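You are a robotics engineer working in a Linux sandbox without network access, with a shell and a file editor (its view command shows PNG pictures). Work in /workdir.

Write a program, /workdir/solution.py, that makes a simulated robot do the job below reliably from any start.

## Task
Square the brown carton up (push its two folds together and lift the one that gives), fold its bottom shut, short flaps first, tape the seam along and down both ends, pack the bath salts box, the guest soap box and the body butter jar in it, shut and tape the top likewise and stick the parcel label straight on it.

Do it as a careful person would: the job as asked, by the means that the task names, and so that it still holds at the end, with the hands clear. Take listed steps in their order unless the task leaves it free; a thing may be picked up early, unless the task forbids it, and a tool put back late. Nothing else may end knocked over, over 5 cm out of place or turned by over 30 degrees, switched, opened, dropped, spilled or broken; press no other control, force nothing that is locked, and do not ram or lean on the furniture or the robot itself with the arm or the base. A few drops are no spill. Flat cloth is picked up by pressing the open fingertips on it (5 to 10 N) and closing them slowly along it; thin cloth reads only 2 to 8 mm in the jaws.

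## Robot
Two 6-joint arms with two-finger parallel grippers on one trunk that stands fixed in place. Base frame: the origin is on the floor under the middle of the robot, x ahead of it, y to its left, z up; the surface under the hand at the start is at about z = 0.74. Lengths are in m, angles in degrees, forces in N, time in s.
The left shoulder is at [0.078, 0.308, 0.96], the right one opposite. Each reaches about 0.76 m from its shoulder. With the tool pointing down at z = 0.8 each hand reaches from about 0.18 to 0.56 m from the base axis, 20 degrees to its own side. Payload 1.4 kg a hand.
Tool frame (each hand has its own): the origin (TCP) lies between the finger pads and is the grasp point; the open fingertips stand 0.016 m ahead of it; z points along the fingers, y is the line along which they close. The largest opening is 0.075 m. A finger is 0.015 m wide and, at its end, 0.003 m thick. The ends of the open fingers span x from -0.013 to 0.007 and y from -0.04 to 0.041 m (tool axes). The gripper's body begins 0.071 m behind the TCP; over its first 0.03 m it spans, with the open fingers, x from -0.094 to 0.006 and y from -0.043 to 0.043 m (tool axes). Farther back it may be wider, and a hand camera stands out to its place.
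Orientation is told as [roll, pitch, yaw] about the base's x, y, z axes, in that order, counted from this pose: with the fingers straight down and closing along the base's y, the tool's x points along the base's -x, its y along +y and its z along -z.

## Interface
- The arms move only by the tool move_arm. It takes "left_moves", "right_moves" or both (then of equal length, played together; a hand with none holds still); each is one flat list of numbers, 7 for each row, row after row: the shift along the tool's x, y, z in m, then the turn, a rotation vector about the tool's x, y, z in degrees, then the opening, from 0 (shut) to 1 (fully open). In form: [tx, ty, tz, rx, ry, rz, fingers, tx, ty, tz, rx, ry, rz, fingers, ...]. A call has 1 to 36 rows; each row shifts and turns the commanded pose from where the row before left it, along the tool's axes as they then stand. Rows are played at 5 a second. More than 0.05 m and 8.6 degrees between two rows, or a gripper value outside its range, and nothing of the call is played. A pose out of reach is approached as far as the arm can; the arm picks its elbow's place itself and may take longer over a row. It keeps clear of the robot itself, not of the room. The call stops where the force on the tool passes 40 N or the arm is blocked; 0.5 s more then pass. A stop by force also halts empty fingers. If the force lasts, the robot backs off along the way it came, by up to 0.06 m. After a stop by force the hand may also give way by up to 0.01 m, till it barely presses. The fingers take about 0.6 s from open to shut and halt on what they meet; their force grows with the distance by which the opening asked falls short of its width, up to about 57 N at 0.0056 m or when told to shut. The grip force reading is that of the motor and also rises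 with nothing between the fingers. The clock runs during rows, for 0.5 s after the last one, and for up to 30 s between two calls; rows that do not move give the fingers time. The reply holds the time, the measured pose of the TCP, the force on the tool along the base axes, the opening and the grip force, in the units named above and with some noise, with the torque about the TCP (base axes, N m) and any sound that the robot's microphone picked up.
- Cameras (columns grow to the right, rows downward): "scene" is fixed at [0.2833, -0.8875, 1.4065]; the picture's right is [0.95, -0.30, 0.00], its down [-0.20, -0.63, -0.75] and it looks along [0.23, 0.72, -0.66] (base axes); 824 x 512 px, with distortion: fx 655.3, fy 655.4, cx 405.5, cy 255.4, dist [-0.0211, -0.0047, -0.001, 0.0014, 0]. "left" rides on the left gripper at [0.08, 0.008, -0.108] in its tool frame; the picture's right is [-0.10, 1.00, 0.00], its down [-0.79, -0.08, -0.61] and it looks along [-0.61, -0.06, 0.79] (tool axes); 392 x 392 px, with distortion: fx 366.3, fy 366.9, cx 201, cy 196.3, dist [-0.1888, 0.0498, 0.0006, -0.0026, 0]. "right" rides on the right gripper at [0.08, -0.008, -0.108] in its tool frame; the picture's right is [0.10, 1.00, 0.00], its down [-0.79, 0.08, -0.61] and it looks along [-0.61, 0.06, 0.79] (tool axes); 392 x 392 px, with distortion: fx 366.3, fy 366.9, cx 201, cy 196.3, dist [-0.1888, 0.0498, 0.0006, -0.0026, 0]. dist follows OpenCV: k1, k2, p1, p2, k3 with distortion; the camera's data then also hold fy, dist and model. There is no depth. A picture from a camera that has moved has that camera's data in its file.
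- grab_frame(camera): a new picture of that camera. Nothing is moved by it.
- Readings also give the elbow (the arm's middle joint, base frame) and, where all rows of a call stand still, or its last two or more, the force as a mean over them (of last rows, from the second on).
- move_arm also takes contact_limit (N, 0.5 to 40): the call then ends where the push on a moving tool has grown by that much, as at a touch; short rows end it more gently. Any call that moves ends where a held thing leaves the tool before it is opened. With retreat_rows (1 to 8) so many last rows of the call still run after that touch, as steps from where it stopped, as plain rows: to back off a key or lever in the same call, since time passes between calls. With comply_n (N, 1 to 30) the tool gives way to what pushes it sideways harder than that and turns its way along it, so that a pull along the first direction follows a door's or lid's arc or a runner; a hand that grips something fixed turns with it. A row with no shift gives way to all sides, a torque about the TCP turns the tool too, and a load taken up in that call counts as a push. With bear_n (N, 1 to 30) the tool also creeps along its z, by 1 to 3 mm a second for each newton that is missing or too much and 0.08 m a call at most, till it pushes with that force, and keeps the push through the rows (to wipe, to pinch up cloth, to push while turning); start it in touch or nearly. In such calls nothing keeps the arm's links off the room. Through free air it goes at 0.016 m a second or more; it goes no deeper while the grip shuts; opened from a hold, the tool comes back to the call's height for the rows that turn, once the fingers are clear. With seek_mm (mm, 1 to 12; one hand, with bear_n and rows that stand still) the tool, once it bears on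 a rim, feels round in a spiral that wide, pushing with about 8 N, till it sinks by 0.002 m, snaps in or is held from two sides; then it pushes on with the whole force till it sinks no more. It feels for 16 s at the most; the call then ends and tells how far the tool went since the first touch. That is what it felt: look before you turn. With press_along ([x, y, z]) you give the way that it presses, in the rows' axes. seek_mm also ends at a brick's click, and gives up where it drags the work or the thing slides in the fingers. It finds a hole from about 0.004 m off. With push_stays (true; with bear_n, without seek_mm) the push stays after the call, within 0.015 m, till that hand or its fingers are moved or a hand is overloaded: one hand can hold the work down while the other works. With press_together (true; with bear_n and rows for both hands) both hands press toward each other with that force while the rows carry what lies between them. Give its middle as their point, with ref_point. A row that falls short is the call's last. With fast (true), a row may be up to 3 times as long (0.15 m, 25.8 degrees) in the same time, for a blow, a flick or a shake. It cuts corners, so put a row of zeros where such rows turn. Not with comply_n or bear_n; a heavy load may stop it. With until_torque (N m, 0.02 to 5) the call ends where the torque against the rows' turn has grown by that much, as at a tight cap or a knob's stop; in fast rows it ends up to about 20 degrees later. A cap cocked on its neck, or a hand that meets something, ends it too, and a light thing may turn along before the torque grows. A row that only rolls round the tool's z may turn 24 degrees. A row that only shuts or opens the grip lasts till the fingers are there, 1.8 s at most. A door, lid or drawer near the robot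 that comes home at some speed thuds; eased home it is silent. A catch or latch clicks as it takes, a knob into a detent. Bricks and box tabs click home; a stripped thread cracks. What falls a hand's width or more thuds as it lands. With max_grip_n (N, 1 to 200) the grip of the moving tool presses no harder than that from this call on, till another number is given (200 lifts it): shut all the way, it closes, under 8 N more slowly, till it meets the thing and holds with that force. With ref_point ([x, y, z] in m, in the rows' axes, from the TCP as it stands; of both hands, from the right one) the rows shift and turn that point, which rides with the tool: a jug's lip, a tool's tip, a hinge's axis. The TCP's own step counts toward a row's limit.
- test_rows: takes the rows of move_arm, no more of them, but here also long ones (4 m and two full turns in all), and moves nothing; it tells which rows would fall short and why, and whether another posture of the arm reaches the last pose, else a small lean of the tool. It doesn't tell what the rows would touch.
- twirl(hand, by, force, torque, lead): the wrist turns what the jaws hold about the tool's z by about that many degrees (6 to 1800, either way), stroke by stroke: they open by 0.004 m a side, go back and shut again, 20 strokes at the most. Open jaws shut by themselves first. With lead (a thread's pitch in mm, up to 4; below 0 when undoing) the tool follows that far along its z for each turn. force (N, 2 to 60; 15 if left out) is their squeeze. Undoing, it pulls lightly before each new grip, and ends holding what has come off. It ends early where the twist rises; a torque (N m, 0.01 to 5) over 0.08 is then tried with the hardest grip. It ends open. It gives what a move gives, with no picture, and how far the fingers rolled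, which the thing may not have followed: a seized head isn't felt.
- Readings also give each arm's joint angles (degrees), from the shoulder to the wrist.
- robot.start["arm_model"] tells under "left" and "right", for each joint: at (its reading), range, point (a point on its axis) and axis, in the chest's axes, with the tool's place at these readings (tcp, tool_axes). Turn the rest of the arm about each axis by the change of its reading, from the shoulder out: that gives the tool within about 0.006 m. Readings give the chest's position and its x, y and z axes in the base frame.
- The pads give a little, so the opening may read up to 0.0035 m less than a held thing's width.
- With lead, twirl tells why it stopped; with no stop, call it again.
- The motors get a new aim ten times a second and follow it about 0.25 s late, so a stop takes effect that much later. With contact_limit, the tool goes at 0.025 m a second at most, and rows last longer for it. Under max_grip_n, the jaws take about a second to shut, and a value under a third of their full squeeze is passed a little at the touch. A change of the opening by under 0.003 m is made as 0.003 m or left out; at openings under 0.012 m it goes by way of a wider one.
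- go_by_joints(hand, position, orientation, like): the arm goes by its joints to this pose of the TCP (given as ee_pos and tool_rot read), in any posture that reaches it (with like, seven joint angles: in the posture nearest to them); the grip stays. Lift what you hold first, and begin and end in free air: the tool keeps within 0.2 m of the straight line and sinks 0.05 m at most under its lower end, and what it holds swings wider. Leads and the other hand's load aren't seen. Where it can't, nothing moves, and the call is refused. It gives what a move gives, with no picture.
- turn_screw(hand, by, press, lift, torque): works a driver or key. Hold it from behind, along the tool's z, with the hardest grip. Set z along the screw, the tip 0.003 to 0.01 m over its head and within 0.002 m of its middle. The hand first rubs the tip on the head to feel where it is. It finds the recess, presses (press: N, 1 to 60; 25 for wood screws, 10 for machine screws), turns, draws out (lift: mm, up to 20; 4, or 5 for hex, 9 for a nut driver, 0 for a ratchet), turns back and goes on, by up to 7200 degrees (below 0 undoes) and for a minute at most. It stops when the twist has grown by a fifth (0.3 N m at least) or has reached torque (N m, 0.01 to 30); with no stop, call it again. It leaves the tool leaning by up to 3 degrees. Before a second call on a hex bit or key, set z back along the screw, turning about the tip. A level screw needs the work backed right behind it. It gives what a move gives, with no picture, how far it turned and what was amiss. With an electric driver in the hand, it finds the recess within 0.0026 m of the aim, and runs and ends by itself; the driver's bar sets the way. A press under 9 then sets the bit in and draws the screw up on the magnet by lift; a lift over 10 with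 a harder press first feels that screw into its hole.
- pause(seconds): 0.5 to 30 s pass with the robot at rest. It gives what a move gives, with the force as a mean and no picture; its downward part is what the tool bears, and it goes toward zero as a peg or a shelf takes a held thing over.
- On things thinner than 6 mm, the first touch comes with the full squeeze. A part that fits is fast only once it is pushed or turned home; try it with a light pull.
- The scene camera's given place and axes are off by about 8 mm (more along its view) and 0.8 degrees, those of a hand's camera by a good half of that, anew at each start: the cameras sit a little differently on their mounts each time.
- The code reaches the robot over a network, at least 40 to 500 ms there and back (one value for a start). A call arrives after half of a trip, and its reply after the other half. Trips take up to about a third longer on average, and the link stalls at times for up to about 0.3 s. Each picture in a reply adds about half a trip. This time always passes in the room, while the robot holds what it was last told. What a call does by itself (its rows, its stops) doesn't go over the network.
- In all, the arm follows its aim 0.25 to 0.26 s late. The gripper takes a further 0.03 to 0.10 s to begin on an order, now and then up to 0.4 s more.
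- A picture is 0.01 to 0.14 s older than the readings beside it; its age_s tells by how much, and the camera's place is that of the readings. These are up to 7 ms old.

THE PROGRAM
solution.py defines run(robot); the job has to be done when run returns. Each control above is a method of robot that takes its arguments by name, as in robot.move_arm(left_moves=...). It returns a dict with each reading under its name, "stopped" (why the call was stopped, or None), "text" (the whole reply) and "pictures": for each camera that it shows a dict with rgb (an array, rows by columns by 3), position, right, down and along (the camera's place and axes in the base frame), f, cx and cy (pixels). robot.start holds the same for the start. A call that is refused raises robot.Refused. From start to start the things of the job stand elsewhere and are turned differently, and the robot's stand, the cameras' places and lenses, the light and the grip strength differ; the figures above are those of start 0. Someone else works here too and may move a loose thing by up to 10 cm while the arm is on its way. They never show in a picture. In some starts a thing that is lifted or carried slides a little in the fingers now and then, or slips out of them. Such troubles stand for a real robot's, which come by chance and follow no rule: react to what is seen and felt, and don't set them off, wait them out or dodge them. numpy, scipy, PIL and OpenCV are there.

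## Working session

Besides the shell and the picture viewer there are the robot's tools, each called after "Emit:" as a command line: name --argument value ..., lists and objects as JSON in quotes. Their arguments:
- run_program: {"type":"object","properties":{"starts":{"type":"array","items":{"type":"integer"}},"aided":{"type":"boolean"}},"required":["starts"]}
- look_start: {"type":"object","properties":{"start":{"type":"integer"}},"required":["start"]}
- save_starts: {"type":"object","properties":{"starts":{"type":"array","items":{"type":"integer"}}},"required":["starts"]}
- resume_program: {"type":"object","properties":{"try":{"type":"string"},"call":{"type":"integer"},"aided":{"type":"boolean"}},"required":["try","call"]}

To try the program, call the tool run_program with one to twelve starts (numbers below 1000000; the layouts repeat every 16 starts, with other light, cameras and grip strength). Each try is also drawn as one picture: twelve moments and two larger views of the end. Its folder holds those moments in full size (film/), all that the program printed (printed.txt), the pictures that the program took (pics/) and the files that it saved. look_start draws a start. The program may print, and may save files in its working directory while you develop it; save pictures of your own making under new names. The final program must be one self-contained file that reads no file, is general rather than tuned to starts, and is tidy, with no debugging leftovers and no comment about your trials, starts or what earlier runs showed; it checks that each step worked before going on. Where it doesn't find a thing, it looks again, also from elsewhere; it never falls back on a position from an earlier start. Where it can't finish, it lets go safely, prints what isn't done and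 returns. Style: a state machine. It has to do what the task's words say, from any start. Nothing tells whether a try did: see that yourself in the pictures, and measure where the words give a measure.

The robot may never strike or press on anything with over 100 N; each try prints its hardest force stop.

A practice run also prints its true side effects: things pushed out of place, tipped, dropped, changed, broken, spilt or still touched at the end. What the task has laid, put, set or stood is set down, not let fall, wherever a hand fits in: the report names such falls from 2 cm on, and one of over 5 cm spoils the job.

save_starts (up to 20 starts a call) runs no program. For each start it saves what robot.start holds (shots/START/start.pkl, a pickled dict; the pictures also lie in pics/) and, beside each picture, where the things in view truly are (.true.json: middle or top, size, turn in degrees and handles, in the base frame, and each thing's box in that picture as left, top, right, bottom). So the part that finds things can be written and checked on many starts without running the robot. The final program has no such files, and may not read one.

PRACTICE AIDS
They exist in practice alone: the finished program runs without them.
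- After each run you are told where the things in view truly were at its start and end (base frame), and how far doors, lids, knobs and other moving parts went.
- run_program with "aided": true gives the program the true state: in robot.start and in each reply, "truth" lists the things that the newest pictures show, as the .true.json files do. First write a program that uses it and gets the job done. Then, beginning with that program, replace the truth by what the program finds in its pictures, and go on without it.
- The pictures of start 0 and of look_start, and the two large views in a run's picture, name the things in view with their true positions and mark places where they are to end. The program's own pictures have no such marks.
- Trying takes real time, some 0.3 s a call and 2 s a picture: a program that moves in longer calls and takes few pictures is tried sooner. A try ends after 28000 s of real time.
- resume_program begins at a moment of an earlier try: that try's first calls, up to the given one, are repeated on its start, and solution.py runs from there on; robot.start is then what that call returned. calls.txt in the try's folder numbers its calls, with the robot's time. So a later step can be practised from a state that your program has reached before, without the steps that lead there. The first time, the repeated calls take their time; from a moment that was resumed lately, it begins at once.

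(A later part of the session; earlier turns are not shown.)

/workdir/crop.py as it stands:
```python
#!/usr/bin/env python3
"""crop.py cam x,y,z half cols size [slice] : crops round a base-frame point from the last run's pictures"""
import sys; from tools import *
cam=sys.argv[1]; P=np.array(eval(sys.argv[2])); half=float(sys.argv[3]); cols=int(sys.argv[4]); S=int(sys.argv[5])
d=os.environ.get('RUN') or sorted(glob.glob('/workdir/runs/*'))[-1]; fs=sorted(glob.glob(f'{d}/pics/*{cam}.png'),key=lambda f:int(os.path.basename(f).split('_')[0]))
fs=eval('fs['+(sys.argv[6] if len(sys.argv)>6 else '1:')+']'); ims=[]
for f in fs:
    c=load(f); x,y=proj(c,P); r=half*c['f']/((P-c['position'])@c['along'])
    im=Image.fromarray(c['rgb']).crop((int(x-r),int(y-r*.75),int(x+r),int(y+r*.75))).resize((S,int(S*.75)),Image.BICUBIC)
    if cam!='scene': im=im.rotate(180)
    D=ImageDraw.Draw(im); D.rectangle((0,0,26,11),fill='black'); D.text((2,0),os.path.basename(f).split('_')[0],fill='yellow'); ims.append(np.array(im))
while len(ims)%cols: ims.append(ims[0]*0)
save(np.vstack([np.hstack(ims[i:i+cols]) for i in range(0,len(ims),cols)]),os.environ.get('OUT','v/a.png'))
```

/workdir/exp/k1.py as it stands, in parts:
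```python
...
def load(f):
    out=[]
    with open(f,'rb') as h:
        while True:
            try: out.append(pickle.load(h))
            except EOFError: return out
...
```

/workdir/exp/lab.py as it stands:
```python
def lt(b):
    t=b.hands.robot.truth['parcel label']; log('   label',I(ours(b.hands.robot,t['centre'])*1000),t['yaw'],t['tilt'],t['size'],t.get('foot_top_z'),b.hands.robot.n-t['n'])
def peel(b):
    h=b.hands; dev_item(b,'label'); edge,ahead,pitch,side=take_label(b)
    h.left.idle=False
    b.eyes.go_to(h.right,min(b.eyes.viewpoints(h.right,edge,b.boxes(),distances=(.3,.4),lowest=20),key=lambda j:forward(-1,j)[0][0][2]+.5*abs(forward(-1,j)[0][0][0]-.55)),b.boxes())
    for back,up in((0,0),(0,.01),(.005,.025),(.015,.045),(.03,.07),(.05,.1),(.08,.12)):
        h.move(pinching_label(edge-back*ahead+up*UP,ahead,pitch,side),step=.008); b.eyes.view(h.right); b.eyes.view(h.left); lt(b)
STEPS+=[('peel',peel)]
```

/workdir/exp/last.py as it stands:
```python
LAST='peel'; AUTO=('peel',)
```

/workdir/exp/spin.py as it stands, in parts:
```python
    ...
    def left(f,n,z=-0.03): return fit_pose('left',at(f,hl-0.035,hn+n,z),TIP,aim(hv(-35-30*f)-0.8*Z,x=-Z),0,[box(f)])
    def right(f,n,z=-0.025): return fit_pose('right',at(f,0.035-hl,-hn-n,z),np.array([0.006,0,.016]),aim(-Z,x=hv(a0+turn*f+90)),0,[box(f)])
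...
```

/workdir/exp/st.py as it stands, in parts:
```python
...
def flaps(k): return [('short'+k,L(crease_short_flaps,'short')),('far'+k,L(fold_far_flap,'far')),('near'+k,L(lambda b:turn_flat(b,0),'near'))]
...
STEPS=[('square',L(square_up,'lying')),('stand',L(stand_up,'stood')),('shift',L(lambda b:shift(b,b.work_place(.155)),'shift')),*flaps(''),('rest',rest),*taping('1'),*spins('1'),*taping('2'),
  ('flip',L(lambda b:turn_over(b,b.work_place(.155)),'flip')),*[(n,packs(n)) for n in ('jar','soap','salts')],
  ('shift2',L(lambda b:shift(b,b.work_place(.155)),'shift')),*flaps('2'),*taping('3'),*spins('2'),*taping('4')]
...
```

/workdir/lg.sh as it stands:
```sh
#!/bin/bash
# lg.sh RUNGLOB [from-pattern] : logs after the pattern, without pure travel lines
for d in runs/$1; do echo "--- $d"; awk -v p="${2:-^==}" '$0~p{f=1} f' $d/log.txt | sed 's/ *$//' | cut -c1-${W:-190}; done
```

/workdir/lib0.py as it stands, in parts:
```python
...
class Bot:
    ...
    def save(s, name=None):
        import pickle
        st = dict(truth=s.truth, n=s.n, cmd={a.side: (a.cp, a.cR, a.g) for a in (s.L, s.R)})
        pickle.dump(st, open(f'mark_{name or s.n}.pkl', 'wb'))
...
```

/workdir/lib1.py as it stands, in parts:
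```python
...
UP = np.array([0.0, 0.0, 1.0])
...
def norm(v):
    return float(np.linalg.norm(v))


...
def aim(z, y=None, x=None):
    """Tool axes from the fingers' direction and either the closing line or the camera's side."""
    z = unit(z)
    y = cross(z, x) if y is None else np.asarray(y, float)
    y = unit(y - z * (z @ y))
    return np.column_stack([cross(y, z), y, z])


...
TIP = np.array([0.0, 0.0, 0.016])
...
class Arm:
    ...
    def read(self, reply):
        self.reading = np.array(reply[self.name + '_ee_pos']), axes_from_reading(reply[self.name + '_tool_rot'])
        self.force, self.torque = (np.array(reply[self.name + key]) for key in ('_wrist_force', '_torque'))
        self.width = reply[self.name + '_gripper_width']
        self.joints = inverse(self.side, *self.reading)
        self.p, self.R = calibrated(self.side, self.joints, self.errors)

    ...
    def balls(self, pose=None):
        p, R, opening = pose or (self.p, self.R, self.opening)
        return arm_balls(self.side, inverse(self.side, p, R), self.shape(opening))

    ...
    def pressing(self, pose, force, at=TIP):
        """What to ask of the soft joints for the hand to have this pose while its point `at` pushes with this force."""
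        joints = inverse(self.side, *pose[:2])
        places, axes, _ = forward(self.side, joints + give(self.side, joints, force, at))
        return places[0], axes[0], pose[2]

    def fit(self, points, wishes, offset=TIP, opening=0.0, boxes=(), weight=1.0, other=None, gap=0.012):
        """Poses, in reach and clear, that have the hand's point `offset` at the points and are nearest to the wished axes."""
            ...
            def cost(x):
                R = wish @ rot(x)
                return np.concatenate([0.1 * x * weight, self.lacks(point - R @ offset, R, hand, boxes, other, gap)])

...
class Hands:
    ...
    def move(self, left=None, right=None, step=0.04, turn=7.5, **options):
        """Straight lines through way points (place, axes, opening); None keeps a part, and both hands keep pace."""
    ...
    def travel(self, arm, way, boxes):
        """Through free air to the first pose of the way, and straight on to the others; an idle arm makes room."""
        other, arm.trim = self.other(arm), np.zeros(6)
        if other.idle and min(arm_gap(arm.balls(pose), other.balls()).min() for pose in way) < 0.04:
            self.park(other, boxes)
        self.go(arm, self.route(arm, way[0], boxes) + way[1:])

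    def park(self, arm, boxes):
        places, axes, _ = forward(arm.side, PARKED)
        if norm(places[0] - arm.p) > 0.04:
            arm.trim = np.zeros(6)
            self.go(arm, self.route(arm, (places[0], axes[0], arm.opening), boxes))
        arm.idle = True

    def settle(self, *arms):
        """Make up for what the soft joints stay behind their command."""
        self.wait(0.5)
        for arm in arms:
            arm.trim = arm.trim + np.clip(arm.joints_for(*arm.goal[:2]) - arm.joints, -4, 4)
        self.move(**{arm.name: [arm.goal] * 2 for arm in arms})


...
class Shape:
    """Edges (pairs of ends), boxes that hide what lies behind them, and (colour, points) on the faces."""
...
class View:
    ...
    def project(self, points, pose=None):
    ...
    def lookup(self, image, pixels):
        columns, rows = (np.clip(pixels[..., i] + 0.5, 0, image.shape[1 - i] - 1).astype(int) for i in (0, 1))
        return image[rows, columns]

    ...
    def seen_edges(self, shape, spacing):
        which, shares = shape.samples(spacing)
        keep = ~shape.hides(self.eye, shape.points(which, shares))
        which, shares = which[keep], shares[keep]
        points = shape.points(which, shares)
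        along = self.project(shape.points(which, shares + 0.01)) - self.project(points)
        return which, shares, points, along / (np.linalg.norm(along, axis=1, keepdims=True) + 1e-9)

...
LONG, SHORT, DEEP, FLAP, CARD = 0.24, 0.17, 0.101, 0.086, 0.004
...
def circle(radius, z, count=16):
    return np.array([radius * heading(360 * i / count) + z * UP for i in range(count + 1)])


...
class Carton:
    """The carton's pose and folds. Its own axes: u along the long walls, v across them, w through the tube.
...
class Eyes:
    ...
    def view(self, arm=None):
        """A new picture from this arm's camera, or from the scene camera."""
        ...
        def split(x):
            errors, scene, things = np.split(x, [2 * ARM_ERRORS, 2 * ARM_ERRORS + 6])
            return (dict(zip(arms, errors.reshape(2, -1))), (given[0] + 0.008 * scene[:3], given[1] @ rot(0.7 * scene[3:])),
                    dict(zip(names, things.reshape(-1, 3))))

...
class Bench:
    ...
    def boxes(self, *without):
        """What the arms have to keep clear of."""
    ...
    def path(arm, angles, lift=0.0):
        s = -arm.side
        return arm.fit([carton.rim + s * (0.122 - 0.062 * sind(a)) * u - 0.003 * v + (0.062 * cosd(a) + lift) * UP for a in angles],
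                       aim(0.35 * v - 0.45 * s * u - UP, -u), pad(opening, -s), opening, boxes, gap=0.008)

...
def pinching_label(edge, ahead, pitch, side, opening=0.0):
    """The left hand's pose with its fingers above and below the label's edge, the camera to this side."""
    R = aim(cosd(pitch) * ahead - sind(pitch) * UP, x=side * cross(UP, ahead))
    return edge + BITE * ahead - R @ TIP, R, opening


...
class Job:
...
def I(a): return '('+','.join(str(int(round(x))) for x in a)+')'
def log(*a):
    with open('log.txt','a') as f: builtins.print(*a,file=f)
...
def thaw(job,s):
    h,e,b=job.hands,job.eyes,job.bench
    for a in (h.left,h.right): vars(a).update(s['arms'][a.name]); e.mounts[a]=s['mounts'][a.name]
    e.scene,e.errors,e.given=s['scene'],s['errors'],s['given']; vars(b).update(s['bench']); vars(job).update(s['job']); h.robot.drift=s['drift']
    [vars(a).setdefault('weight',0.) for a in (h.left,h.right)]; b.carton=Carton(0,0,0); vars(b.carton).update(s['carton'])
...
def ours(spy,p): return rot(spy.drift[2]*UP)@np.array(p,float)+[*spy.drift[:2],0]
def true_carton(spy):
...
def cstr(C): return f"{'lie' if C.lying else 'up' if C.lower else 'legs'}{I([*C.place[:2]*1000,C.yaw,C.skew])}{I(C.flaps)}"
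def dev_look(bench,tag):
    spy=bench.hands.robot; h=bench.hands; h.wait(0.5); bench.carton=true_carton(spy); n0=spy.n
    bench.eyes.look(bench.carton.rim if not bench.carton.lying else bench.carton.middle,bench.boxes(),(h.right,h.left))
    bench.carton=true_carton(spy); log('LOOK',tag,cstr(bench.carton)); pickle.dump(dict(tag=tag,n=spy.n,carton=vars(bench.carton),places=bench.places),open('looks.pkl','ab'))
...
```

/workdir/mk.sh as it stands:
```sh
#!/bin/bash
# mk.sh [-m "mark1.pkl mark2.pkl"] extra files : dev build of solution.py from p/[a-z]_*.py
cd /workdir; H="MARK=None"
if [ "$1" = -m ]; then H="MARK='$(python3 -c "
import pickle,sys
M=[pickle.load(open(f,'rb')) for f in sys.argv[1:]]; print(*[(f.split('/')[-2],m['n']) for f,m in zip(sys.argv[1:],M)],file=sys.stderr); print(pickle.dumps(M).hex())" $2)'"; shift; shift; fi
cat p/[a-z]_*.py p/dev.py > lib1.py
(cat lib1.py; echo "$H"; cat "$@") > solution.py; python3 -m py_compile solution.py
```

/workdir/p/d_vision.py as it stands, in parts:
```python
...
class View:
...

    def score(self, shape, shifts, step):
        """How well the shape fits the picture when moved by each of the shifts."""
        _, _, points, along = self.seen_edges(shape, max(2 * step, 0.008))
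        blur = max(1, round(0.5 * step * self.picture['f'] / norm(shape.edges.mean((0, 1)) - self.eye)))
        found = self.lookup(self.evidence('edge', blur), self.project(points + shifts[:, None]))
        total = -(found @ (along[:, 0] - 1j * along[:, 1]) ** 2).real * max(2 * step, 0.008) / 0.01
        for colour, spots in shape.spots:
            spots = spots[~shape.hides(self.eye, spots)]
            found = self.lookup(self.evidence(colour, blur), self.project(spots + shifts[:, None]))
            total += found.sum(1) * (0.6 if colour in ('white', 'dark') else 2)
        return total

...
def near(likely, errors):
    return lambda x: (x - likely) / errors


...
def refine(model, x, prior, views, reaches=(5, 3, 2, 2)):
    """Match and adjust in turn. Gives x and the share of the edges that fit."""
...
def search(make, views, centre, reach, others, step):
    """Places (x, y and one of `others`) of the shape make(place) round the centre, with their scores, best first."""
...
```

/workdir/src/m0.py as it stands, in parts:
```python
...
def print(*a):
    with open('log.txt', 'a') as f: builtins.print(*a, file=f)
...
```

View /workdir/v/c.png

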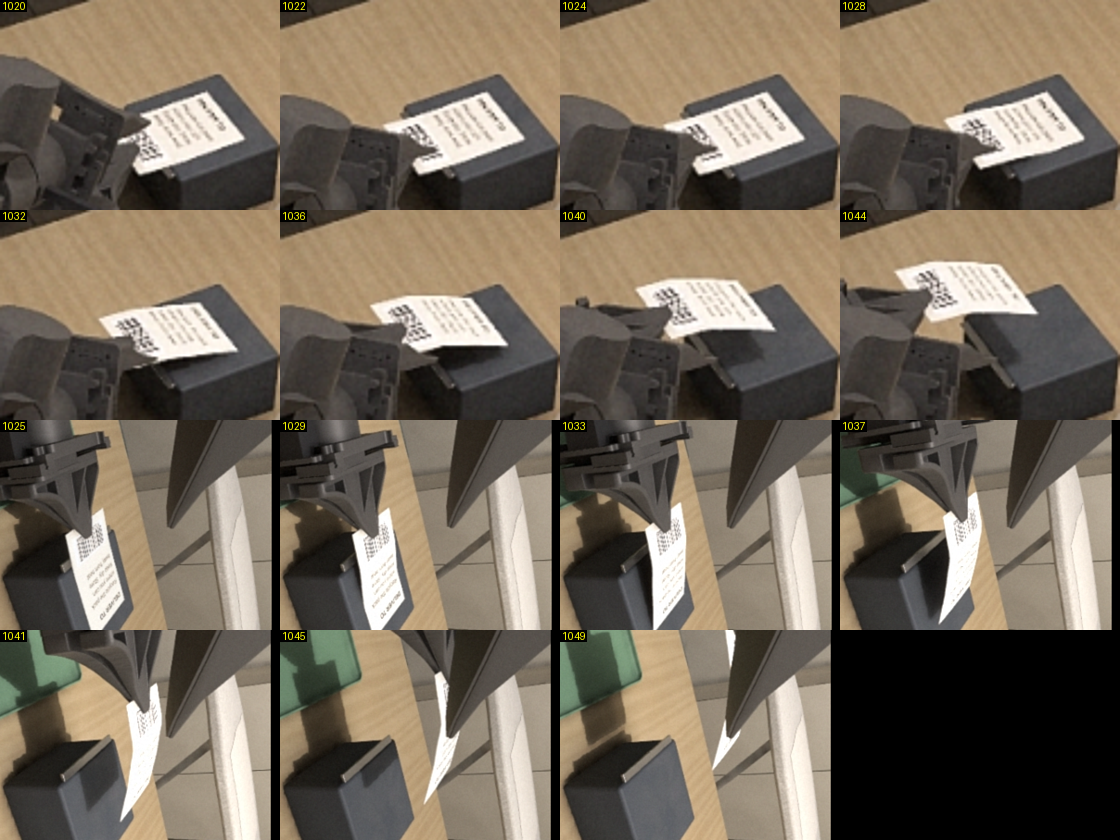

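```bash
cd /workdir; cat >> exp/lab.py <<'E'
def lc(b):
    spy=b.hands.robot; t=spy.truth['parcel label']; C=true_carton(spy); log('   label',I((ours(spy,t['centre'])-C.rim)@C.axes*1000),round(t['yaw']+spy.drift[2]-C.yaw+90),t['tilt'],I((np.array(t['foot_top_z'])-C.rim[2])*1000),spy.n-t['n'])
def stick(b):
    h=b.hands; c=b.carton; u=c.u; spot=c.rim-.041*c.v+CARD/2*UP; boxes=b.boxes()
    h.left.load=np.array([(0,0,.06,.04),(0,.03,.08,.03),(0,-.03,.08,.03)])
    def hold(along,height,pitch,opening=0.): return pinching_label(spot+along*u+height*UP,u,pitch,1,opening)
    def finger(along,height,force=0.,across=0.,opening=0.):
        pose,=h.right.fit([spot+along*u+height*UP+across*c.v],aim(-.5*u+.2*c.v-UP,c.v),TIP,opening,boxes=b.boxes('carton'),other=h.left.balls(hold(-.057,.01,28)))
        return h.right.pressing(pose,-force*UP)
    h.park(h.right,boxes); h.travel(h.left,[hold(-.04,.11,20)],boxes); h.settle(h.left); lc(b)
    h.travel(h.right,[finger(.1,.1)],boxes); h.settle(h.right)
    for along,height,pitch in((-.04,.08,20),(-.04,.065,20),(-.042,.055,20),(-.048,.04,22),(-.053,.025,25),(-.056,.012,28)):
        h.move(hold(along,height,pitch),step=.008); lc(b)
    for s in ((.04,.03),(.04,0,4),(.04,0,8)): h.move(right=finger(*s),step=.01); lc(b)
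    h.move(hold(-.056,.012,28,.15)); lc(b)
    for along,height in((-.066,.012),(-.08,.014),(-.1,.025),(-.14,.06)): h.move(hold(along,height,28,.15),step=.008); lc(b)
    h.left.load=h.left.load[:0]
    h.move(right=finger(.04,.04)); lc(b)
    h.left.idle=True; h.park(h.left,boxes); lc(b)
    for along in (0,-.045):
        h.move(right=[finger(along,.03),finger(along,0,8)],step=.01); lc(b); h.move(right=finger(along,.03)); lc(b)
    h.right.idle=True; dev_look(b,'label'); lc(b)
STEPS+=[('stick',stick)]
E
echo "LAST='stick'; AUTO=('stick',)" > exp/last.py; ./mk.sh -m "runs/098_start5/mark_peel.pkl" exp/st.py exp/lab.py exp/last.py
```

```text
('098_start5', 977)
```

Emit:
resume_program --try "098_start5" --call 977 --aided true

```text
start 5: the program ran to its end; ended at 1378 s after 42 calls; force stops 0; side effects: pc carton back top is still touched; picture: runs/099_start5/film.png
truly, at the start (base frame, m): brown carton middle [0.511, -0.173, 0.742], turned -94.0 degrees; bath salts box middle [0.54, 0.1, 0.763], turned -90.0 degrees; brown carton inside top [0.466, -0.17, 0.828], turned -94.0 degrees; guest soap box middle [0.445, 0.142, 0.759], turned -90.0 degrees; body butter jar middle [0.445, 0.045, 0.764], turned -90.0 degrees; parcel label middle [0.684, 0.07, 0.815], turned -90.0 degrees; brown carton left bottom flap middle [0.424, -0.132, 0.749], turned to 0.0 degrees (shut 90.0, open 0.0); brown carton front bottom flap middle [0.417, -0.166, 0.742], turned to 0.0 degrees (shut 90.0, open 0.0); brown carton back bottom flap middle [0.406, -0.336, 0.752], turned to 0.0 degrees (shut 90.0, open 0.0); brown carton left wall middle [0.513, -0.138, 0.749], turned to 2.0 degrees (shut 90.0, open 0.0); brown carton right bottom flap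 middle [0.408, -0.371, 0.745], turned to -0.0 degrees (shut 90.0, open 0.0); brown carton back wall middle [0.5, -0.342, 0.752], turned to 178.0 degrees (shut 90.0, open 0.0); brown carton right wall middle [0.497, -0.377, 0.745], turned to 2.0 degrees (shut 90.0, open 0.0); brown carton left top flap middle [0.603, -0.144, 0.749], turned to 0.0 degrees (shut 90.0, open 0.0); brown carton front top flap middle [0.605, -0.179, 0.742], turned to 0.0 degrees (shut 90.0, open 0.0); toiletries tray middle [0.49, 0.1, 0.745], turned -90.0 degrees
truly, at the end (base frame, m): brown carton middle [0.543, -0.197, 0.792], turned -90.0 degrees; parcel label middle [0.409, -0.202, 0.846], turned -180.0 degrees; brown carton right top flap middle [0.454, -0.276, 0.839], turned to 89.9 degrees (shut 90.0, open 0.0); brown carton back top flap middle [0.412, -0.199, 0.844], turned to 88.6 degrees (shut 90.0, open 0.0); brown carton back wall middle [0.369, -0.198, 0.792], turned to 91.0 degrees (shut 90.0, open 0.0); brown carton right wall middle [0.455, -0.32, 0.792], turned to 89.0 degrees (shut 90.0, open 0.0); brown carton front top flap middle [0.499, -0.197, 0.843], turned to 90.2 degrees (shut 90.0, open 0.0); brown carton left wall middle [0.457, -0.076, 0.792], turned to 89.0 degrees (shut 90.0, open 0.0); toiletries tray middle [0.49, 0.1, 0.745], turned -90.0 degrees; blue tape gun middle [0.425, -0.577, 0.769], turned 21.0 degrees; label feeder middle [0.71, 0.07, 0.777], turned -90.0 degrees; carton leaflet middle [0.82, -0.24, 0.873], turned -90.0 degrees
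truly, parts that move: brown carton left bottom flap turns from 90 (shut) to 0 (open) degrees: 0 at the start, 0 to 0 on the way, 0 at the end; brown carton front bottom flap turns from 90 (shut) to 0 (open) degrees: 0 at the start, 0 to 0 on the way, 0 at the end; brown carton back bottom flap turns from 90 (shut) to 0 (open) degrees: 0 at the start, 0 to 0 on the way, 0 at the end; brown carton left wall turns from 90 (shut) to 0 (open) degrees: 2 at the start, 2 to 89 on the way, 89 at the end; brown carton right bottom flap turns from 90 (shut) to 0 (open) degrees: -0 at the start, -0 to -0 on the way, -0 at the end; brown carton back wall turns from 90 (shut) to 0 (open) degrees: 178 at the start, 91 to 178 on the way, 91 at the end; brown carton right wall turns from 90 (shut) to 0 (open) degrees: 2 at the start, 2 to 89 on the way, 89 at the end; brown carton left top flap turns from 90 (shut) to 0 (open) degrees: 0 at the start, 0 to 90 on the way, 89.9 at the end
```

```bash
cd /workdir; ./lg.sh "099*" | sed 's/ up(.*z[0-9]*//'; python3 crop.py scene "(0.42,-0.17,0.87)" 0.14 5 250 "-26:-1"
```

```text
--- runs/099_start5
== stick
#980 R(368,-383,1008)e(4,-1,0)f(1,0,-2)w75
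#982 L(417,-173,955)e(3,0,0)f(5,-5,-3)w0
#985 L(413,-172,954)e(0,0,-1)f(3,-4,-4)w0
   label (8,-43,82) 1 35 (51,112) 0
#987 R(418,-298,947)e(2,-1,2)f(0,0,2)w0
#990 R(415,-296,945)e(-1,0,0)f(1,0,1)w0
#992 L(411,-171,925)e(-2,1,1)f(0,0,4)w0
   label (7,-45,55) 1 37 (24,86) 0
#994 L(413,-171,911)e(-1,1,1)f(0,-1,3)w0
   label (7,-44,41) 1 37 (9,72) 0
#996 L(412,-170,901)e(-1,0,1)f(0,-1,3)w0
   label (7,-45,32) 1 34 (3,62) 0
#998 L(412,-166,892)e(-1,-2,6)f(-2,2,3)w0
   label (6,-44,27) 1 28 (2,53) 0
#1000 L(410,-162,877)e(-3,-2,7)f(-4,2,3)w0
   label (4,-46,21) 360 19 (2,39) 0
#1002 L(410,-159,866)e(-3,-3,8)f(-4,3,2)w0
   label (2,-45,15) 360 9 (2,29) 0
#1004 R(408,-235,876)e(-6,1,1)f(0,-1,2)w0
   label (2,-45,15) 360 8 (2,28) 0
#1006 R(412,-234,865)e(-1,5,28)f(-4,-9,27)w0
   label (7,-48,14) 0 8 (2,27) 0
#1008 R(412,-234,866)e(1,8,37)f(-4,-8,28)w0
   label (6,-48,14) 0 8 (2,27) 0
#1010 L(410,-158,863)e(-3,-2,6)f(-3,2,1)w11
   label (5,-48,12) 0 12 (2,23) 0
#1012 L(412,-146,856)e(-1,0,-1)f(4,-5,-3)w11
   label (4,-47,5) 0 2 (2,9) 0
#1014 L(412,-131,857)e(-1,2,-2)f(3,-4,-3)w11
   label (4,-47,3) 0 1 (2,5) 0
#1016 L(413,-114,871)e(1,-1,1)f(4,-4,-3)w11
   label (4,-47,3) 0 1 (2,5) 0
#1018 L(412,-80,900)e(0,-8,-5)f(4,-5,-3)w11 left hand out of reach, approached as far as the arm can: row 7 (row 7: joint 6 at its end (1 is at the
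TROUBLE stick a pose was out of reach
MARK trouble 1018
```

View /workdir/v/a.png

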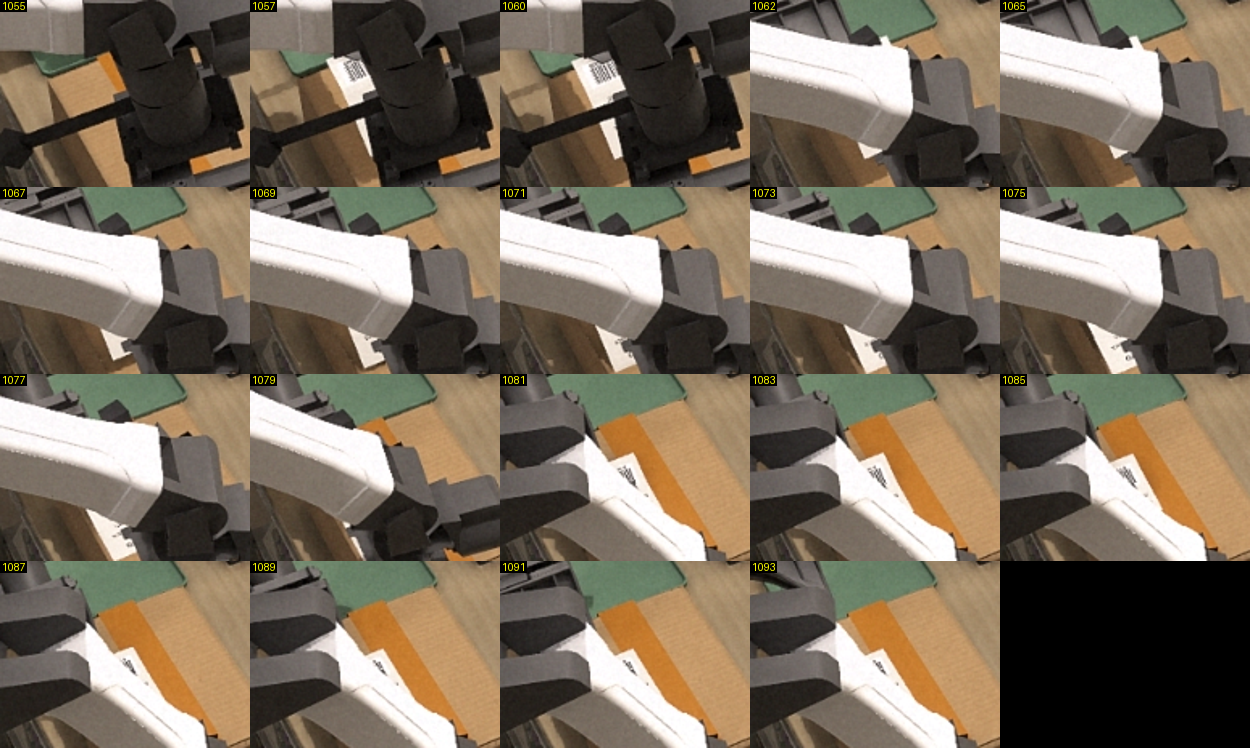

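```bash
cd /workdir; ls runs/099_start5/pics | head -8 | tr '\n' ' '; ls runs/099_start5; cat > exp/data.py <<'E'
"""views at the marks that follow a look"""
import sys,glob,os,json; sys.path.insert(0,'/workdir'); sys.path.insert(0,'/workdir/exp')
from lib1 import *
import lib1
from PIL import Image
def stream(f):
    out=[]
    with open(f,'rb') as h:
        while True:
            try: out.append(pickle.load(h))
            except EOFError: return out
class Replay:
    def __init__(s,d):
        s.d=d; s.obs=stream(d+'/obs.pkl'); g=[o for o in s.obs if o['call']=='grab_frame']
        fs=sorted(glob.glob(d+'/pics/*.png'),key=lambda f:int(os.path.basename(f).split('_')[0]))[-len(g):]
        s.file={o['n']:(f,o) for f,o in zip(fs,g)}
        s.start=dict(next(o for o in s.obs if 'left_ee_pos' in o),pictures={c:dict(position=[0,0,0],right=[1,0,0],down=[0,1,0],along=[0,0,1]) for c in('scene','left','right')})
    def grab_frame(s,camera):
        f,o=s.file[s.n]; assert f.endswith(camera+'.png'),(f,camera)
        return dict(pictures={camera:dict(o['pictures'][camera],rgb=np.array(Image.open(f).convert('RGB')))})
    def job(s,mark):
        M=pickle.load(open(mark,'rb')); job=Job(s); thaw(job,M['state']); s.truth=M['truth']; return job
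    def views(s,job,ns):
        out=[]
        for n in ns:
            r=[o for o in s.obs if o['n']<=n and 'left_ee_pos' in o][-1]
            for a in (job.hands.left,job.hands.right): a.read(r)
            s.n=n; cam=list(s.file[n][1]['pictures'])[0]; out.append(job.eyes.view(getattr(job.hands,cam,None)))
        return out
def looks(pattern):
    for d in sorted(glob.glob('/workdir/runs/'+pattern)):
        if not os.path.exists(d+'/looks.pkl'): continue
        R=Replay(d); marks=sorted((pickle.load(open(m,'rb'))['n'],m) for m in glob.glob(d+'/mark_*.pkl'))
        for L in stream(d+'/looks.pkl'):
            if L['tag']=='gun': continue
            job=R.job(min(marks,key=lambda m:abs(m[0]-L['n']))[1]); C=Carton(0,0,0); vars(C).update(L['carton'])
            ns=[n for n in sorted(R.file) if n<=L['n']][-3:]; job.bench.places=L['places']
            yield os.path.basename(d),L['tag'],job,C,R.views(job,ns)
def draw(view,shape,colour=(255,0,0),centre=None,half=.2,size=400):
    im=np.array(view.picture['rgb']).copy(); im[view.free==0]//=2; k=3; im=cv2.resize(im,None,fx=k,fy=k,interpolation=cv2.INTER_CUBIC)
    for sh,col in (shape if isinstance(shape,list) else [(shape,colour)]):
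        for p in view.project(view.seen_edges(sh,.004)[2]): cv2.circle(im,tuple(int(x) for x in (p+.5)*k),1,col,-1)
    if centre is None: return im
    c=view.project(centre)*k; r=half*view.picture['f']*k/norm(centre-view.eye)
    return np.array(Image.fromarray(im).crop(tuple(int(x) for x in (*(c-r),*(c+r)))).resize((size,size),Image.LANCZOS))
def sheet(ims,cols,out='/workdir/v/a.png'):
    ims=list(ims)
    while len(ims)%cols: ims.append(ims[0]*0)
    Image.fromarray(np.vstack([np.hstack(ims[i:i+cols]) for i in range(0,len(ims),cols)])).save(out)
if __name__=='__main__':
    for d,tag,job,C,views in looks(sys.argv[1]): print(d,tag,cstr(C),[v.arm and v.arm.name for v in views])
E
python3 -W ignore exp/data.py "0[89][0-9]_*" 2>&1 | tail -70
```

```text
1052_left.json 1052_left.png 1055_scene.json 1055_scene.png 1057_scene.json 1057_scene.png 1060_scene.json 1060_scene.png calls.txt
film
film.png
log.txt
mark_trouble.pkl
obs.pkl
pics
printed.txt
solution.py
080_start13 lying lie(548,-225,-89,46)(1,0,2,1) [None, 'right', 'left']
080_start13 stood lie(558,-218,-87,31)(0,-1,2,1) [None, 'right', 'left']
080_start13 short lie(557,-215,-88,3)(0,0,0,0) [None, 'right', 'left']
081_start13 lying lie(563,-310,-79,88)(0,0,0,0) [None, 'right', 'left']
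082_start5 lying lie(518,-208,-92,85)(0,0,0,0) [None, 'right', 'left']
082_start5 stood lie(381,-94,-89,79)(0,-1,-1,0) [None, 'right', 'left']
082_start6 lying lie(382,-231,-92,86)(0,0,0,0) [None, 'right', 'left']
083_start5 stood lie(482,-137,-100,74)(0,0,0,1) [None, 'right', 'left']
087_start6 stood legs(455,-168,-85,89)(0,0,11,0) [None, 'right', 'left']
088_start5 stood legs(487,-128,-101,88)(0,0,1,0) [None, 'right', 'left']
088_start5 short legs(496,-132,-101,89)(0,60,1,61) [None, 'right', 'left']
088_start5 trap legs(491,-128,-102,89)(0,86,26,83) [None, 'right', 'left']
089_start5 shift legs(461,-146,-91,86)(0,0,1,0) [None, 'right', 'left']
089_start5 short legs(468,-151,-89,87)(-1,60,-1,59) [None, 'right', 'left']
089_start5 trap legs(465,-151,-90,88)(-1,88,25,80) [None, 'right', 'left']
090_start5 far lie(572,-122,-97,88)(1,59,-3,58) [None, 'right', 'left']
091_start5 far legs(487,-157,-89,90)(-1,87,44,86) [None, 'right', 'left']
091_start5 near legs(483,-160,-90,90)(45,87,43,87) [None, 'right', 'left']
092_start5 taped legs(501,-126,-81,91)(90,90,90,90) [None, 'right', 'left']
093_start5 taped legs(484,-158,-89,90)(90,90,90,90) [None, 'right', 'left']
093_start5 spun legs(460,-196,-17,90)(90,90,90,90) [None, 'right', 'left']
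093_start5 spun legs(469,-197,-92,90)(90,90,90,90) [None, 'right', 'left']
093_start5 taped legs(472,-196,-92,90)(90,90,90,90) [None, 'right', 'left']
093_start5 lay up(502,-196,-92,90)(1,1,0,-1) [None, 'right', 'left']
093_start5 rise lie(461,-148,-91,90)(90,90,90,90) [None, 'right', 'left']
094_start5 flip up(442,-147,-95,90)(0,1,0,-1) [None, 'right', 'left']
096_start5 packed up(442,-147,-95,90)(0,1,0,-1) [None, 'right', 'left']
096_start5 packed up(442,-147,-95,90)(0,1,0,-1) [None, 'right', 'left']
096_start5 packed up(442,-147,-95,90)(0,1,0,-1) [None, 'right', 'left']
097_start5 shift up(444,-146,-94,90)(0,1,0,-1) [None, 'right', 'left']
097_start5 short up(444,-146,-94,90)(0,62,0,56) [None, 'right', 'left']
097_start5 far up(457,-147,-94,91)(0,85,44,88) [None, 'right', 'left']
097_start5 near up(458,-147,-93,90)(44,88,44,88) [None, 'right', 'left']
097_start5 taped up(458,-147,-93,90)(90,90,89,90) [None, 'right', 'left']
097_start5 spun up(462,-194,-13,91)(88,90,90,90) [None, 'right', 'left']
097_start5 spun up(455,-195,-89,91)(88,90,90,90) [None, 'right', 'left']
097_start5 taped up(455,-195,-89,91)(89,90,90,90) [None, 'right', 'left']
```

```bash
cd /workdir; cat >> p/f_eyes.py <<'E'
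def find_carton(views, likely, reach, turns, skews=None):
    """The carton that fits the pictures best among those that stand or lie like the likely one; its score and share."""
    def carton(x):
        return Carton(*x[:4], x[4:], likely.lower, likely.lying)

    def make(x):
        return carton(x).shape()

    def score(x):
        shape = make(x)
        return sum(view.score(shape, np.zeros((1, 3)), 0.003, cost=0.12)[0] for view in views)

    def polish(x, flap_error):
        return refine(lambda x: (make(x), poses), x, near(x, [0.01, 0.01, 5, 5] + [flap_error] * 4), views)

    poses = [(view.eye, view.axes) for view in views]
    others = [(likely.yaw + turn, skew, *likely.flaps) for turn in turns for skew in skews or [likely.skew]]
    x = max((polish(x, 1)[0] for _, x in search(make, views, likely.place, reach, others, 0.008)[:4]), key=score)
    for flap in np.tile(np.eye(8)[4:], (2, 1)) * (not likely.lying):
        x = max([x] + [x + (angle - x @ flap) * flap for angle in range(-12, 97, 6)], key=score)
    x, share = polish(x, 5)
    return carton(x), score(x), share


E
python3 - <<'E'
s=open('/workdir/p/d_vision.py').read()
s=s.replace("def score(self, shape, shifts, step):","def score(self, shape, shifts, step, cost=0.0):")
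s=s.replace('''when moved by each of the shifts."""''','''when moved by each of the shifts; each edge in view has to earn its cost."""''')
s=s.replace('''        total = -(found @ (along[:, 0] - 1j * along[:, 1]) ** 2).real * max(2 * step, 0.008) / 0.01
''','''        total = -(found @ (along[:, 0] - 1j * along[:, 1]) ** 2).real - cost * np.count_nonzero(found, axis=1)
        total *= max(2 * step, 0.008) / 0.01
''')
open('/workdir/p/d_vision.py','w').write(s)
E
./mk.sh exp/st.py exp/last.py; cat > exp/fc.py <<'E'
from data import *
rng=np.random.default_rng(1); ims=[]
for d,tag,job,C,views in looks(sys.argv[1]):
    t=time.time(); L=Carton(*(C.place[:2]+rng.normal(size=2)*.02),C.yaw+rng.normal()*6,C.skew+rng.normal()*3,C.flaps+rng.normal(size=4)*10*(not C.lying),C.lower,C.lying)
    F,sc,sh=find_carton(views,L,.07,range(-18,19,6))
    print(d,tag,cstr(C),'err',I((F.place-C.place)[:2]*1000),I([F.yaw-C.yaw,F.skew-C.skew]),I(F.flaps-C.flaps),'%.0f %.2f %.1fs'%(sc,sh,time.time()-t),flush=True)
E
(python3 -W ignore exp/fc.py "08*" > /tmp/a.txt & python3 -W ignore exp/fc.py "09*" > /tmp/b.txt; wait); cat /tmp/a.txt /tmp/b.txt
```

```text
080_start13 lying lie(548,-225,-89,46)(1,0,2,1) err (0,-1) (0,-1) (1,0,2,-2) 116 0.70 2.3s
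080_start13 stood lie(558,-218,-87,31)(0,-1,2,1) err (1,-2) (0,0) (3,1,-2,-1) 113 0.72 2.3s
080_start13 short lie(557,-215,-88,3)(0,0,0,0) err (0,-3) (0,1) (-4,1,1,-1) 103 0.68 2.2s
081_start13 lying lie(563,-310,-79,88)(0,0,0,0) err (0,1) (-1,0) (0,0,1,2) 143 0.81 2.2s
082_start5 lying lie(518,-208,-92,85)(0,0,0,0) err (0,-5) (1,2) (3,3,-3,0) 221 0.77 2.3s
082_start5 stood lie(381,-94,-89,79)(0,-1,-1,0) err (-98,-2) (0,-1) (0,4,2,0) 3 0.46 2.1s
082_start6 lying lie(382,-231,-92,86)(0,0,0,0) err (0,13) (0,-4) (-1,-5,-1,2) 167 0.69 2.1s
083_start5 stood lie(482,-137,-100,74)(0,0,0,1) err (-1,-2) (0,0) (3,0,-4,0) 198 0.82 2.3s
087_start6 stood legs(455,-168,-85,89)(0,0,11,0) err (2,1) (0,1) (0,-1,0,0) 96 0.69 2.4s
088_start5 stood legs(487,-128,-101,88)(0,0,1,0) err (2,0) (0,2) (1,0,1,0) 98 0.73 2.2s
088_start5 short legs(496,-132,-101,89)(0,60,1,61) err (-4,2) (3,-3) (4,1,-4,-1) 112 0.67 2.2s
088_start5 trap legs(491,-128,-102,89)(0,86,26,83) err (1,-2) (0,0) (0,-2,0,0) 207 0.81 2.2s
089_start5 shift legs(461,-146,-91,86)(0,0,1,0) err (3,0) (0,-1) (-3,-1,1,90) 83 0.65 2.3s
089_start5 short legs(468,-151,-89,87)(-1,60,-1,59) err (3,1) (-1,0) (-1,-1,2,2) 158 0.69 2.3s
089_start5 trap legs(465,-151,-90,88)(-1,88,25,80) err (0,-1) (0,0) (-2,-2,-2,-1) 184 0.78 2.3s
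090_start5 far lie(572,-122,-97,88)(1,59,-3,58) err (7,-4) (0,0) (1,3,-8,-3) 54 0.69 2.2s
091_start5 far legs(487,-157,-89,90)(-1,87,44,86) err (1,-1) (0,0) (1,-3,-1,-1) 242 0.77 2.4s
091_start5 near legs(483,-160,-90,90)(45,87,43,87) err (1,-1) (0,-1) (1,-2,0,0) 192 0.81 2.2s
092_start5 taped legs(501,-126,-81,91)(90,90,90,90) err (3,0) (0,0) (0,0,2,6) 172 0.77 2.3s
093_start5 taped legs(484,-158,-89,90)(90,90,90,90) err (2,1) (0,0) (-2,0,0,6) 134 0.70 2.2s
093_start5 spun legs(460,-196,-17,90)(90,90,90,90) err (0,0) (1,-2) (0,6,2,6) 111 0.64 2.3s
093_start5 spun legs(469,-197,-92,90)(90,90,90,90) err (2,1) (0,0) (-2,0,1,0) 135 0.67 2.3s
093_start5 taped legs(472,-196,-92,90)(90,90,90,90) err (1,0) (-1,1) (-2,6,-1,6) 79 0.50 2.4s
093_start5 lay up(502,-196,-92,90)(1,1,0,-1) err (2,-1) (1,0) (0,-1,0,-1) 146 0.77 2.4s
093_start5 rise lie(461,-148,-91,90)(90,90,90,90) err (-1,2) (0,0) (-4,0,0,0) 101 0.68 2.0s
094_start5 flip up(442,-147,-95,90)(0,1,0,-1) err (2,-1) (1,-1) (0,0,0,-2) 104 0.76 2.0s
096_start5 packed up(442,-147,-95,90)(0,1,0,-1) err (0,0) (1,0) (1,-1,-1,-1) 134 0.78 2.3s
096_start5 packed up(442,-147,-95,90)(0,1,0,-1) err (2,-1) (0,-1) (-2,-2,1,0) 92 0.73 2.1s
096_start5 packed up(442,-147,-95,90)(0,1,0,-1) err (1,-1) (1,-1) (0,0,95,0) 51 0.66 2.2s
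097_start5 shift up(444,-146,-94,90)(0,1,0,-1) err (0,-2) (1,0) (0,0,-1,25) 42 0.70 2.2s
097_start5 short up(444,-146,-94,90)(0,62,0,56) err (5,0) (-1,2) (95,0,96,0) 80 0.62 1.9s
097_start5 far up(457,-147,-94,91)(0,85,44,88) err (0,-1) (0,0) (0,-2,1,-1) 199 0.85 1.8s
097_start5 near up(458,-147,-93,90)(44,88,44,88) err (0,0) (-1,-1) (55,0,1,1) 97 0.71 1.8s
097_start5 taped up(458,-147,-93,90)(90,90,89,90) err (2,0) (0,1) (0,0,3,6) 144 0.80 1.8s
097_start5 spun up(462,-194,-13,91)(88,90,90,90) err (1,0) (0,0) (0,0,-1,0) 136 0.78 1.8s
097_start5 spun up(455,-195,-89,91)(88,90,90,90) err (2,0) (0,0) (-2,6,0,6) 98 0.66 1.8s
097_start5 taped up(455,-195,-89,91)(89,90,90,90) err (2,-1) (0,0) (-3,0,-26,6) 84 0.59 1.8s
```

```bash
cd /workdir; cat > /tmp/t.py <<'E'
import sys; sys.path.insert(0,'/workdir/exp')
from data import *
ims=[]
for pat,tags in (('097*',('short','near')),('082_start6',('lying',)),('089*',('shift',))):
  for d,tag,job,C,views in looks(pat):
    if tag in tags: ims+=[draw(v,C.shape(),centre=C.middle,half=.2,size=330) for v in views]
sheet(ims,3)
E
python3 -W ignore /tmp/t.py
```

```text
(no output)
```

View /workdir/v/a.png

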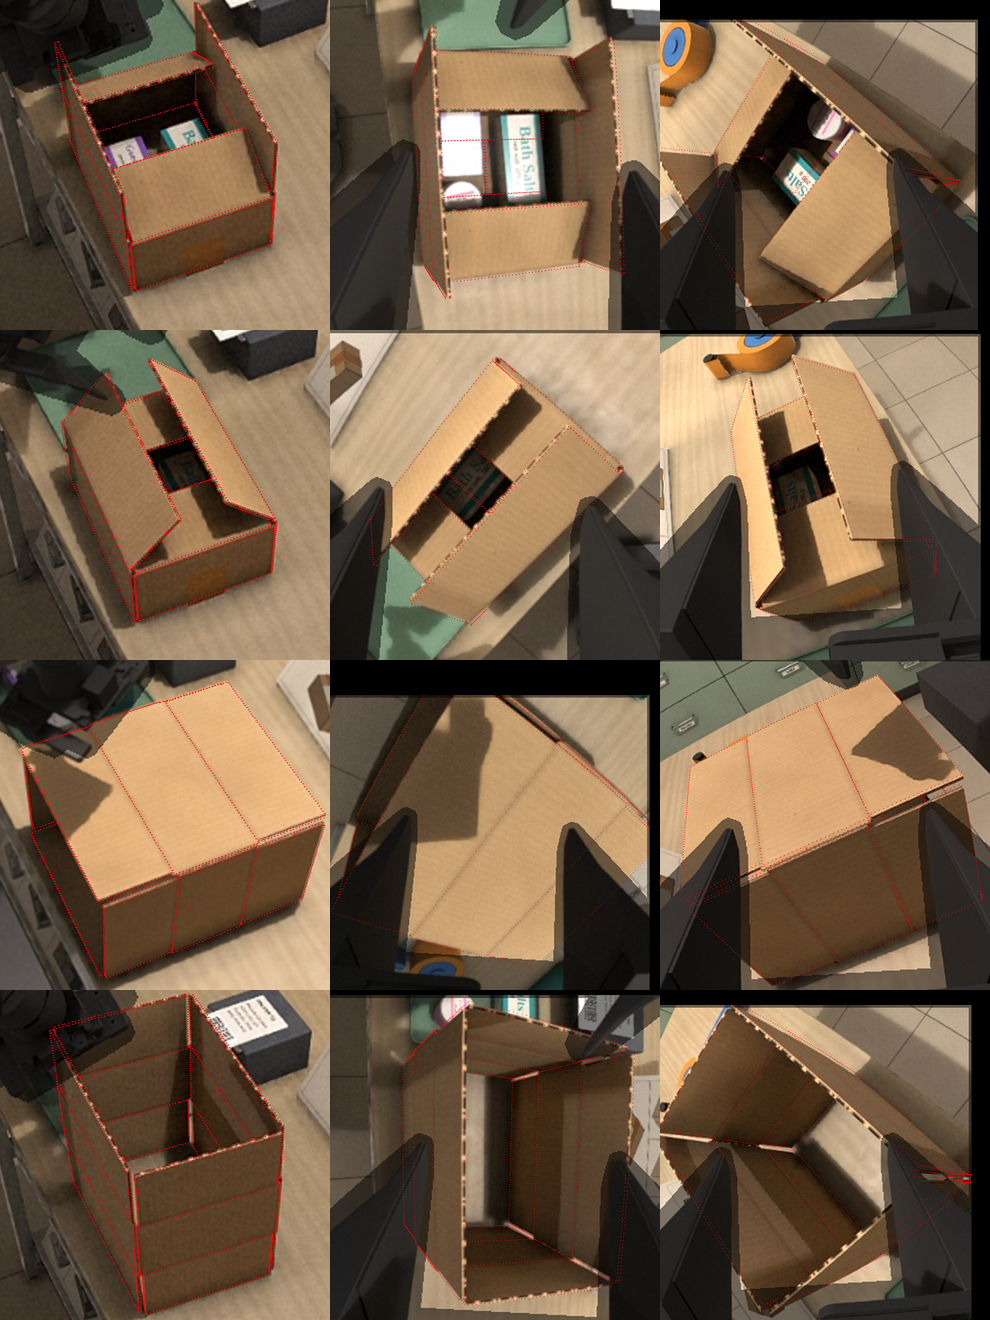

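```bash
cd /workdir; cat > /tmp/t.py <<'E'
import sys; sys.path.insert(0,'/workdir/exp')
from data import *
def strength(view,shape,L,reach):
    which,shares,points,along=view.seen_edges(shape,.008); px=view.project(points); keep=view.lookup(view.free,px)>0
    px,along=px[keep],along[keep]
    if not len(px): return np.zeros(0)
    across=along[:,::-1]*[1,-1]; off=np.arange(-reach-1,reach+1.1,1.)
    lines=px[:,None]+off[:,None]*across[:,None]
    prof=np.mean([cv2.remap(view.tone,(lines+k*along[:,None]).astype(np.float32),None,cv2.INTER_LINEAR) for k in np.linspace(-L,L,7)],0)
    return np.linalg.norm(prof[:,2:]-prof[:,:-2],axis=-1).max(1)
def flapshape(C,i):
    s=C.shape(); st=i*20+8; return Shape(s.edges[st:st+6],s.solids)
res={}
for d,tag,job,C,views in looks(sys.argv[1]):
    if C.lying or C.flaps.min()>80: continue
    out=[]
    for i in range(4):
        A=np.arange(-12,97,4); S=[]
        for a in A:
            f=C.flaps.copy(); f[i]=a; K=Carton(*C.place[:2]+[.001,-.001],C.yaw,C.skew,f,C.lower); sh=flapshape(K,i); sh.edges=sh.edges[[2,3]] if MODE==0 else sh.edges if 0 else sh.edges
            S.append(sh)
        out.append(S)
    res[d,tag,len(res)]=(C,views,out)
E
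cat > /tmp/t.py <<'E'
import sys; sys.path.insert(0,'/workdir/exp')
from data import *
def strength(view,shape,L,reach):
    which,shares,points,along=view.seen_edges(shape,.008); px=view.project(points); keep=view.lookup(view.free,px)>0
    px,along,which=px[keep],along[keep],which[keep]
    if not len(px): return np.zeros(0),which
    across=along[:,::-1]*[1,-1]; off=np.arange(-reach-1,reach+1.1,1.)
    lines=px[:,None]+off[:,None]*across[:,None]
    prof=np.mean([cv2.remap(view.tone,(lines+k*along[:,None]).astype(np.float32),None,cv2.INTER_LINEAR) for k in np.linspace(-L,L,7)],0)
    g=np.linalg.norm(prof[:,2:]-prof[:,:-2],axis=-1).max(1)
    raw=np.stack([cv2.remap(view.tone,(px+k*along).astype(np.float32)[:,None],None,cv2.INTER_LINEAR)[:,0] for k in np.linspace(-6,6,9)],1)
    return np.column_stack([g,np.linalg.norm(np.diff(raw,axis=1),axis=-1).mean(1)]),which
A=np.arange(-12,97,4)
for d,tag,job,C,views in looks(sys.argv[1]):
    if C.lying or C.flaps.min()>80: continue
    line=[]
    for i in range(4):
        S=[]
        for a in A:
            f=C.flaps.copy(); f[i]=a; s=Carton(*C.place[:2]+[.001,-.001],C.yaw,C.skew,f,C.lower).shape(); st=i*20+8; sh=Shape(s.edges[st+2:st+4],s.solids)
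            G=[strength(v,sh,5,1)[0] for v in views]; G=np.vstack([g for g in G if len(g)]+[np.zeros((0,2))])
            S.append([(np.minimum(G[:,0],2)/2-.4).sum(),(np.minimum(G[:,1],1)-.4).sum(),(np.minimum(G[:,0],2)/2+np.minimum(G[:,1],1)-.8).sum()])
        S=np.array(S); ok=abs(A-C.flaps[i])<=7; far=abs(A-C.flaps[i])>14
        line.append(f"{C.flaps[i]:3.0f}:"+'/'.join(f"{S[ok,k].max():.0f},{S[far,k].max():.0f}" for k in range(3)))
    print(d[:3],tag,'  '.join(line))
E
python3 -W ignore /tmp/t.py "0[89]*"
```

```text
087 stood   0:48,7/9,-5/57,2   -0:57,-17/25,-7/82,-24   11:49,2/15,-7/64,-7   -0:24,5/10,4/34,8
088 stood   0:47,-15/21,-10/69,-25    0:42,-10/16,-3/56,-13    1:69,-7/42,-3/110,-10   -0:33,-7/19,-6/52,-13
088 short   0:49,-5/16,0/65,-5   60:57,5/14,5/62,-6    1:62,-2/35,7/97,-1   61:50,5/10,2/60,5
088 trap   0:66,-8/30,2/96,-6   86:50,11/-1,9/49,20   26:59,2/33,9/92,-1   83:56,14/4,2/61,15
089 shift   0:78,-14/25,-9/103,-23    0:58,-15/25,-3/84,-21    1:49,-21/29,-10/78,-31   -0:28,-15/21,1/49,-16
089 short  -1:67,-8/20,-0/87,-9   60:63,10/6,1/69,-3   -1:48,-15/24,4/72,-11   59:63,7/15,8/78,5
089 trap  -1:44,-10/26,0/59,-10   88:47,9/-1,3/46,11   25:50,11/25,3/75,15   80:68,5/7,10/75,0
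091 far  -1:67,4/30,12/97,17   87:34,2/3,9/37,7   44:98,42/28,11/126,50   86:43,8/11,23/52,29
091 near  45:41,0/24,4/63,4   87:20,5/8,6/28,-1   43:73,45/44,16/117,60   87:20,4/10,13/30,15
093 lay   1:32,-21/19,-7/51,-30    1:61,-4/22,3/83,-3   -0:58,9/30,-10/89,-1   -1:23,-3/14,3/37,-1
094 flip   0:60,-25/21,-7/81,-32    1:56,8/23,1/79,9    0:58,12/25,-7/82,5   -1:21,6/6,2/21,8
096 packed  -0:57,-25/28,-7/84,-32    1:57,14/28,6/85,20    0:64,6/27,-10/91,-5   -1:24,4/17,2/41,5
096 packed  -0:52,-11/16,2/68,-17    1:41,2/12,12/48,12    0:45,-0/10,-7/55,-16   -1:38,4/7,7/46,11
096 packed  -0:69,10/16,15/85,15    1:41,-1/24,23/54,18    0:55,23/20,22/75,31   -1:47,1/23,21/70,21
097 shift  -0:65,9/18,1/82,4    1:55,3/20,20/75,23    0:60,12/27,27/87,15   -1:16,2/16,20/33,21
097 short  -0:74,10/38,7/111,15   62:56,4/8,7/64,9    0:47,18/17,9/64,27   56:72,6/37,13/109,17
097 far  -0:67,-0/15,3/82,3   85:47,-3/9,4/55,-6   44:91,36/22,4/114,31   88:44,8/7,12/51,14
097 near  44:50,23/37,3/87,13   88:21,-7/9,1/30,-6   44:97,56/29,11/127,59   88:21,-9/11,6/30,-6
```

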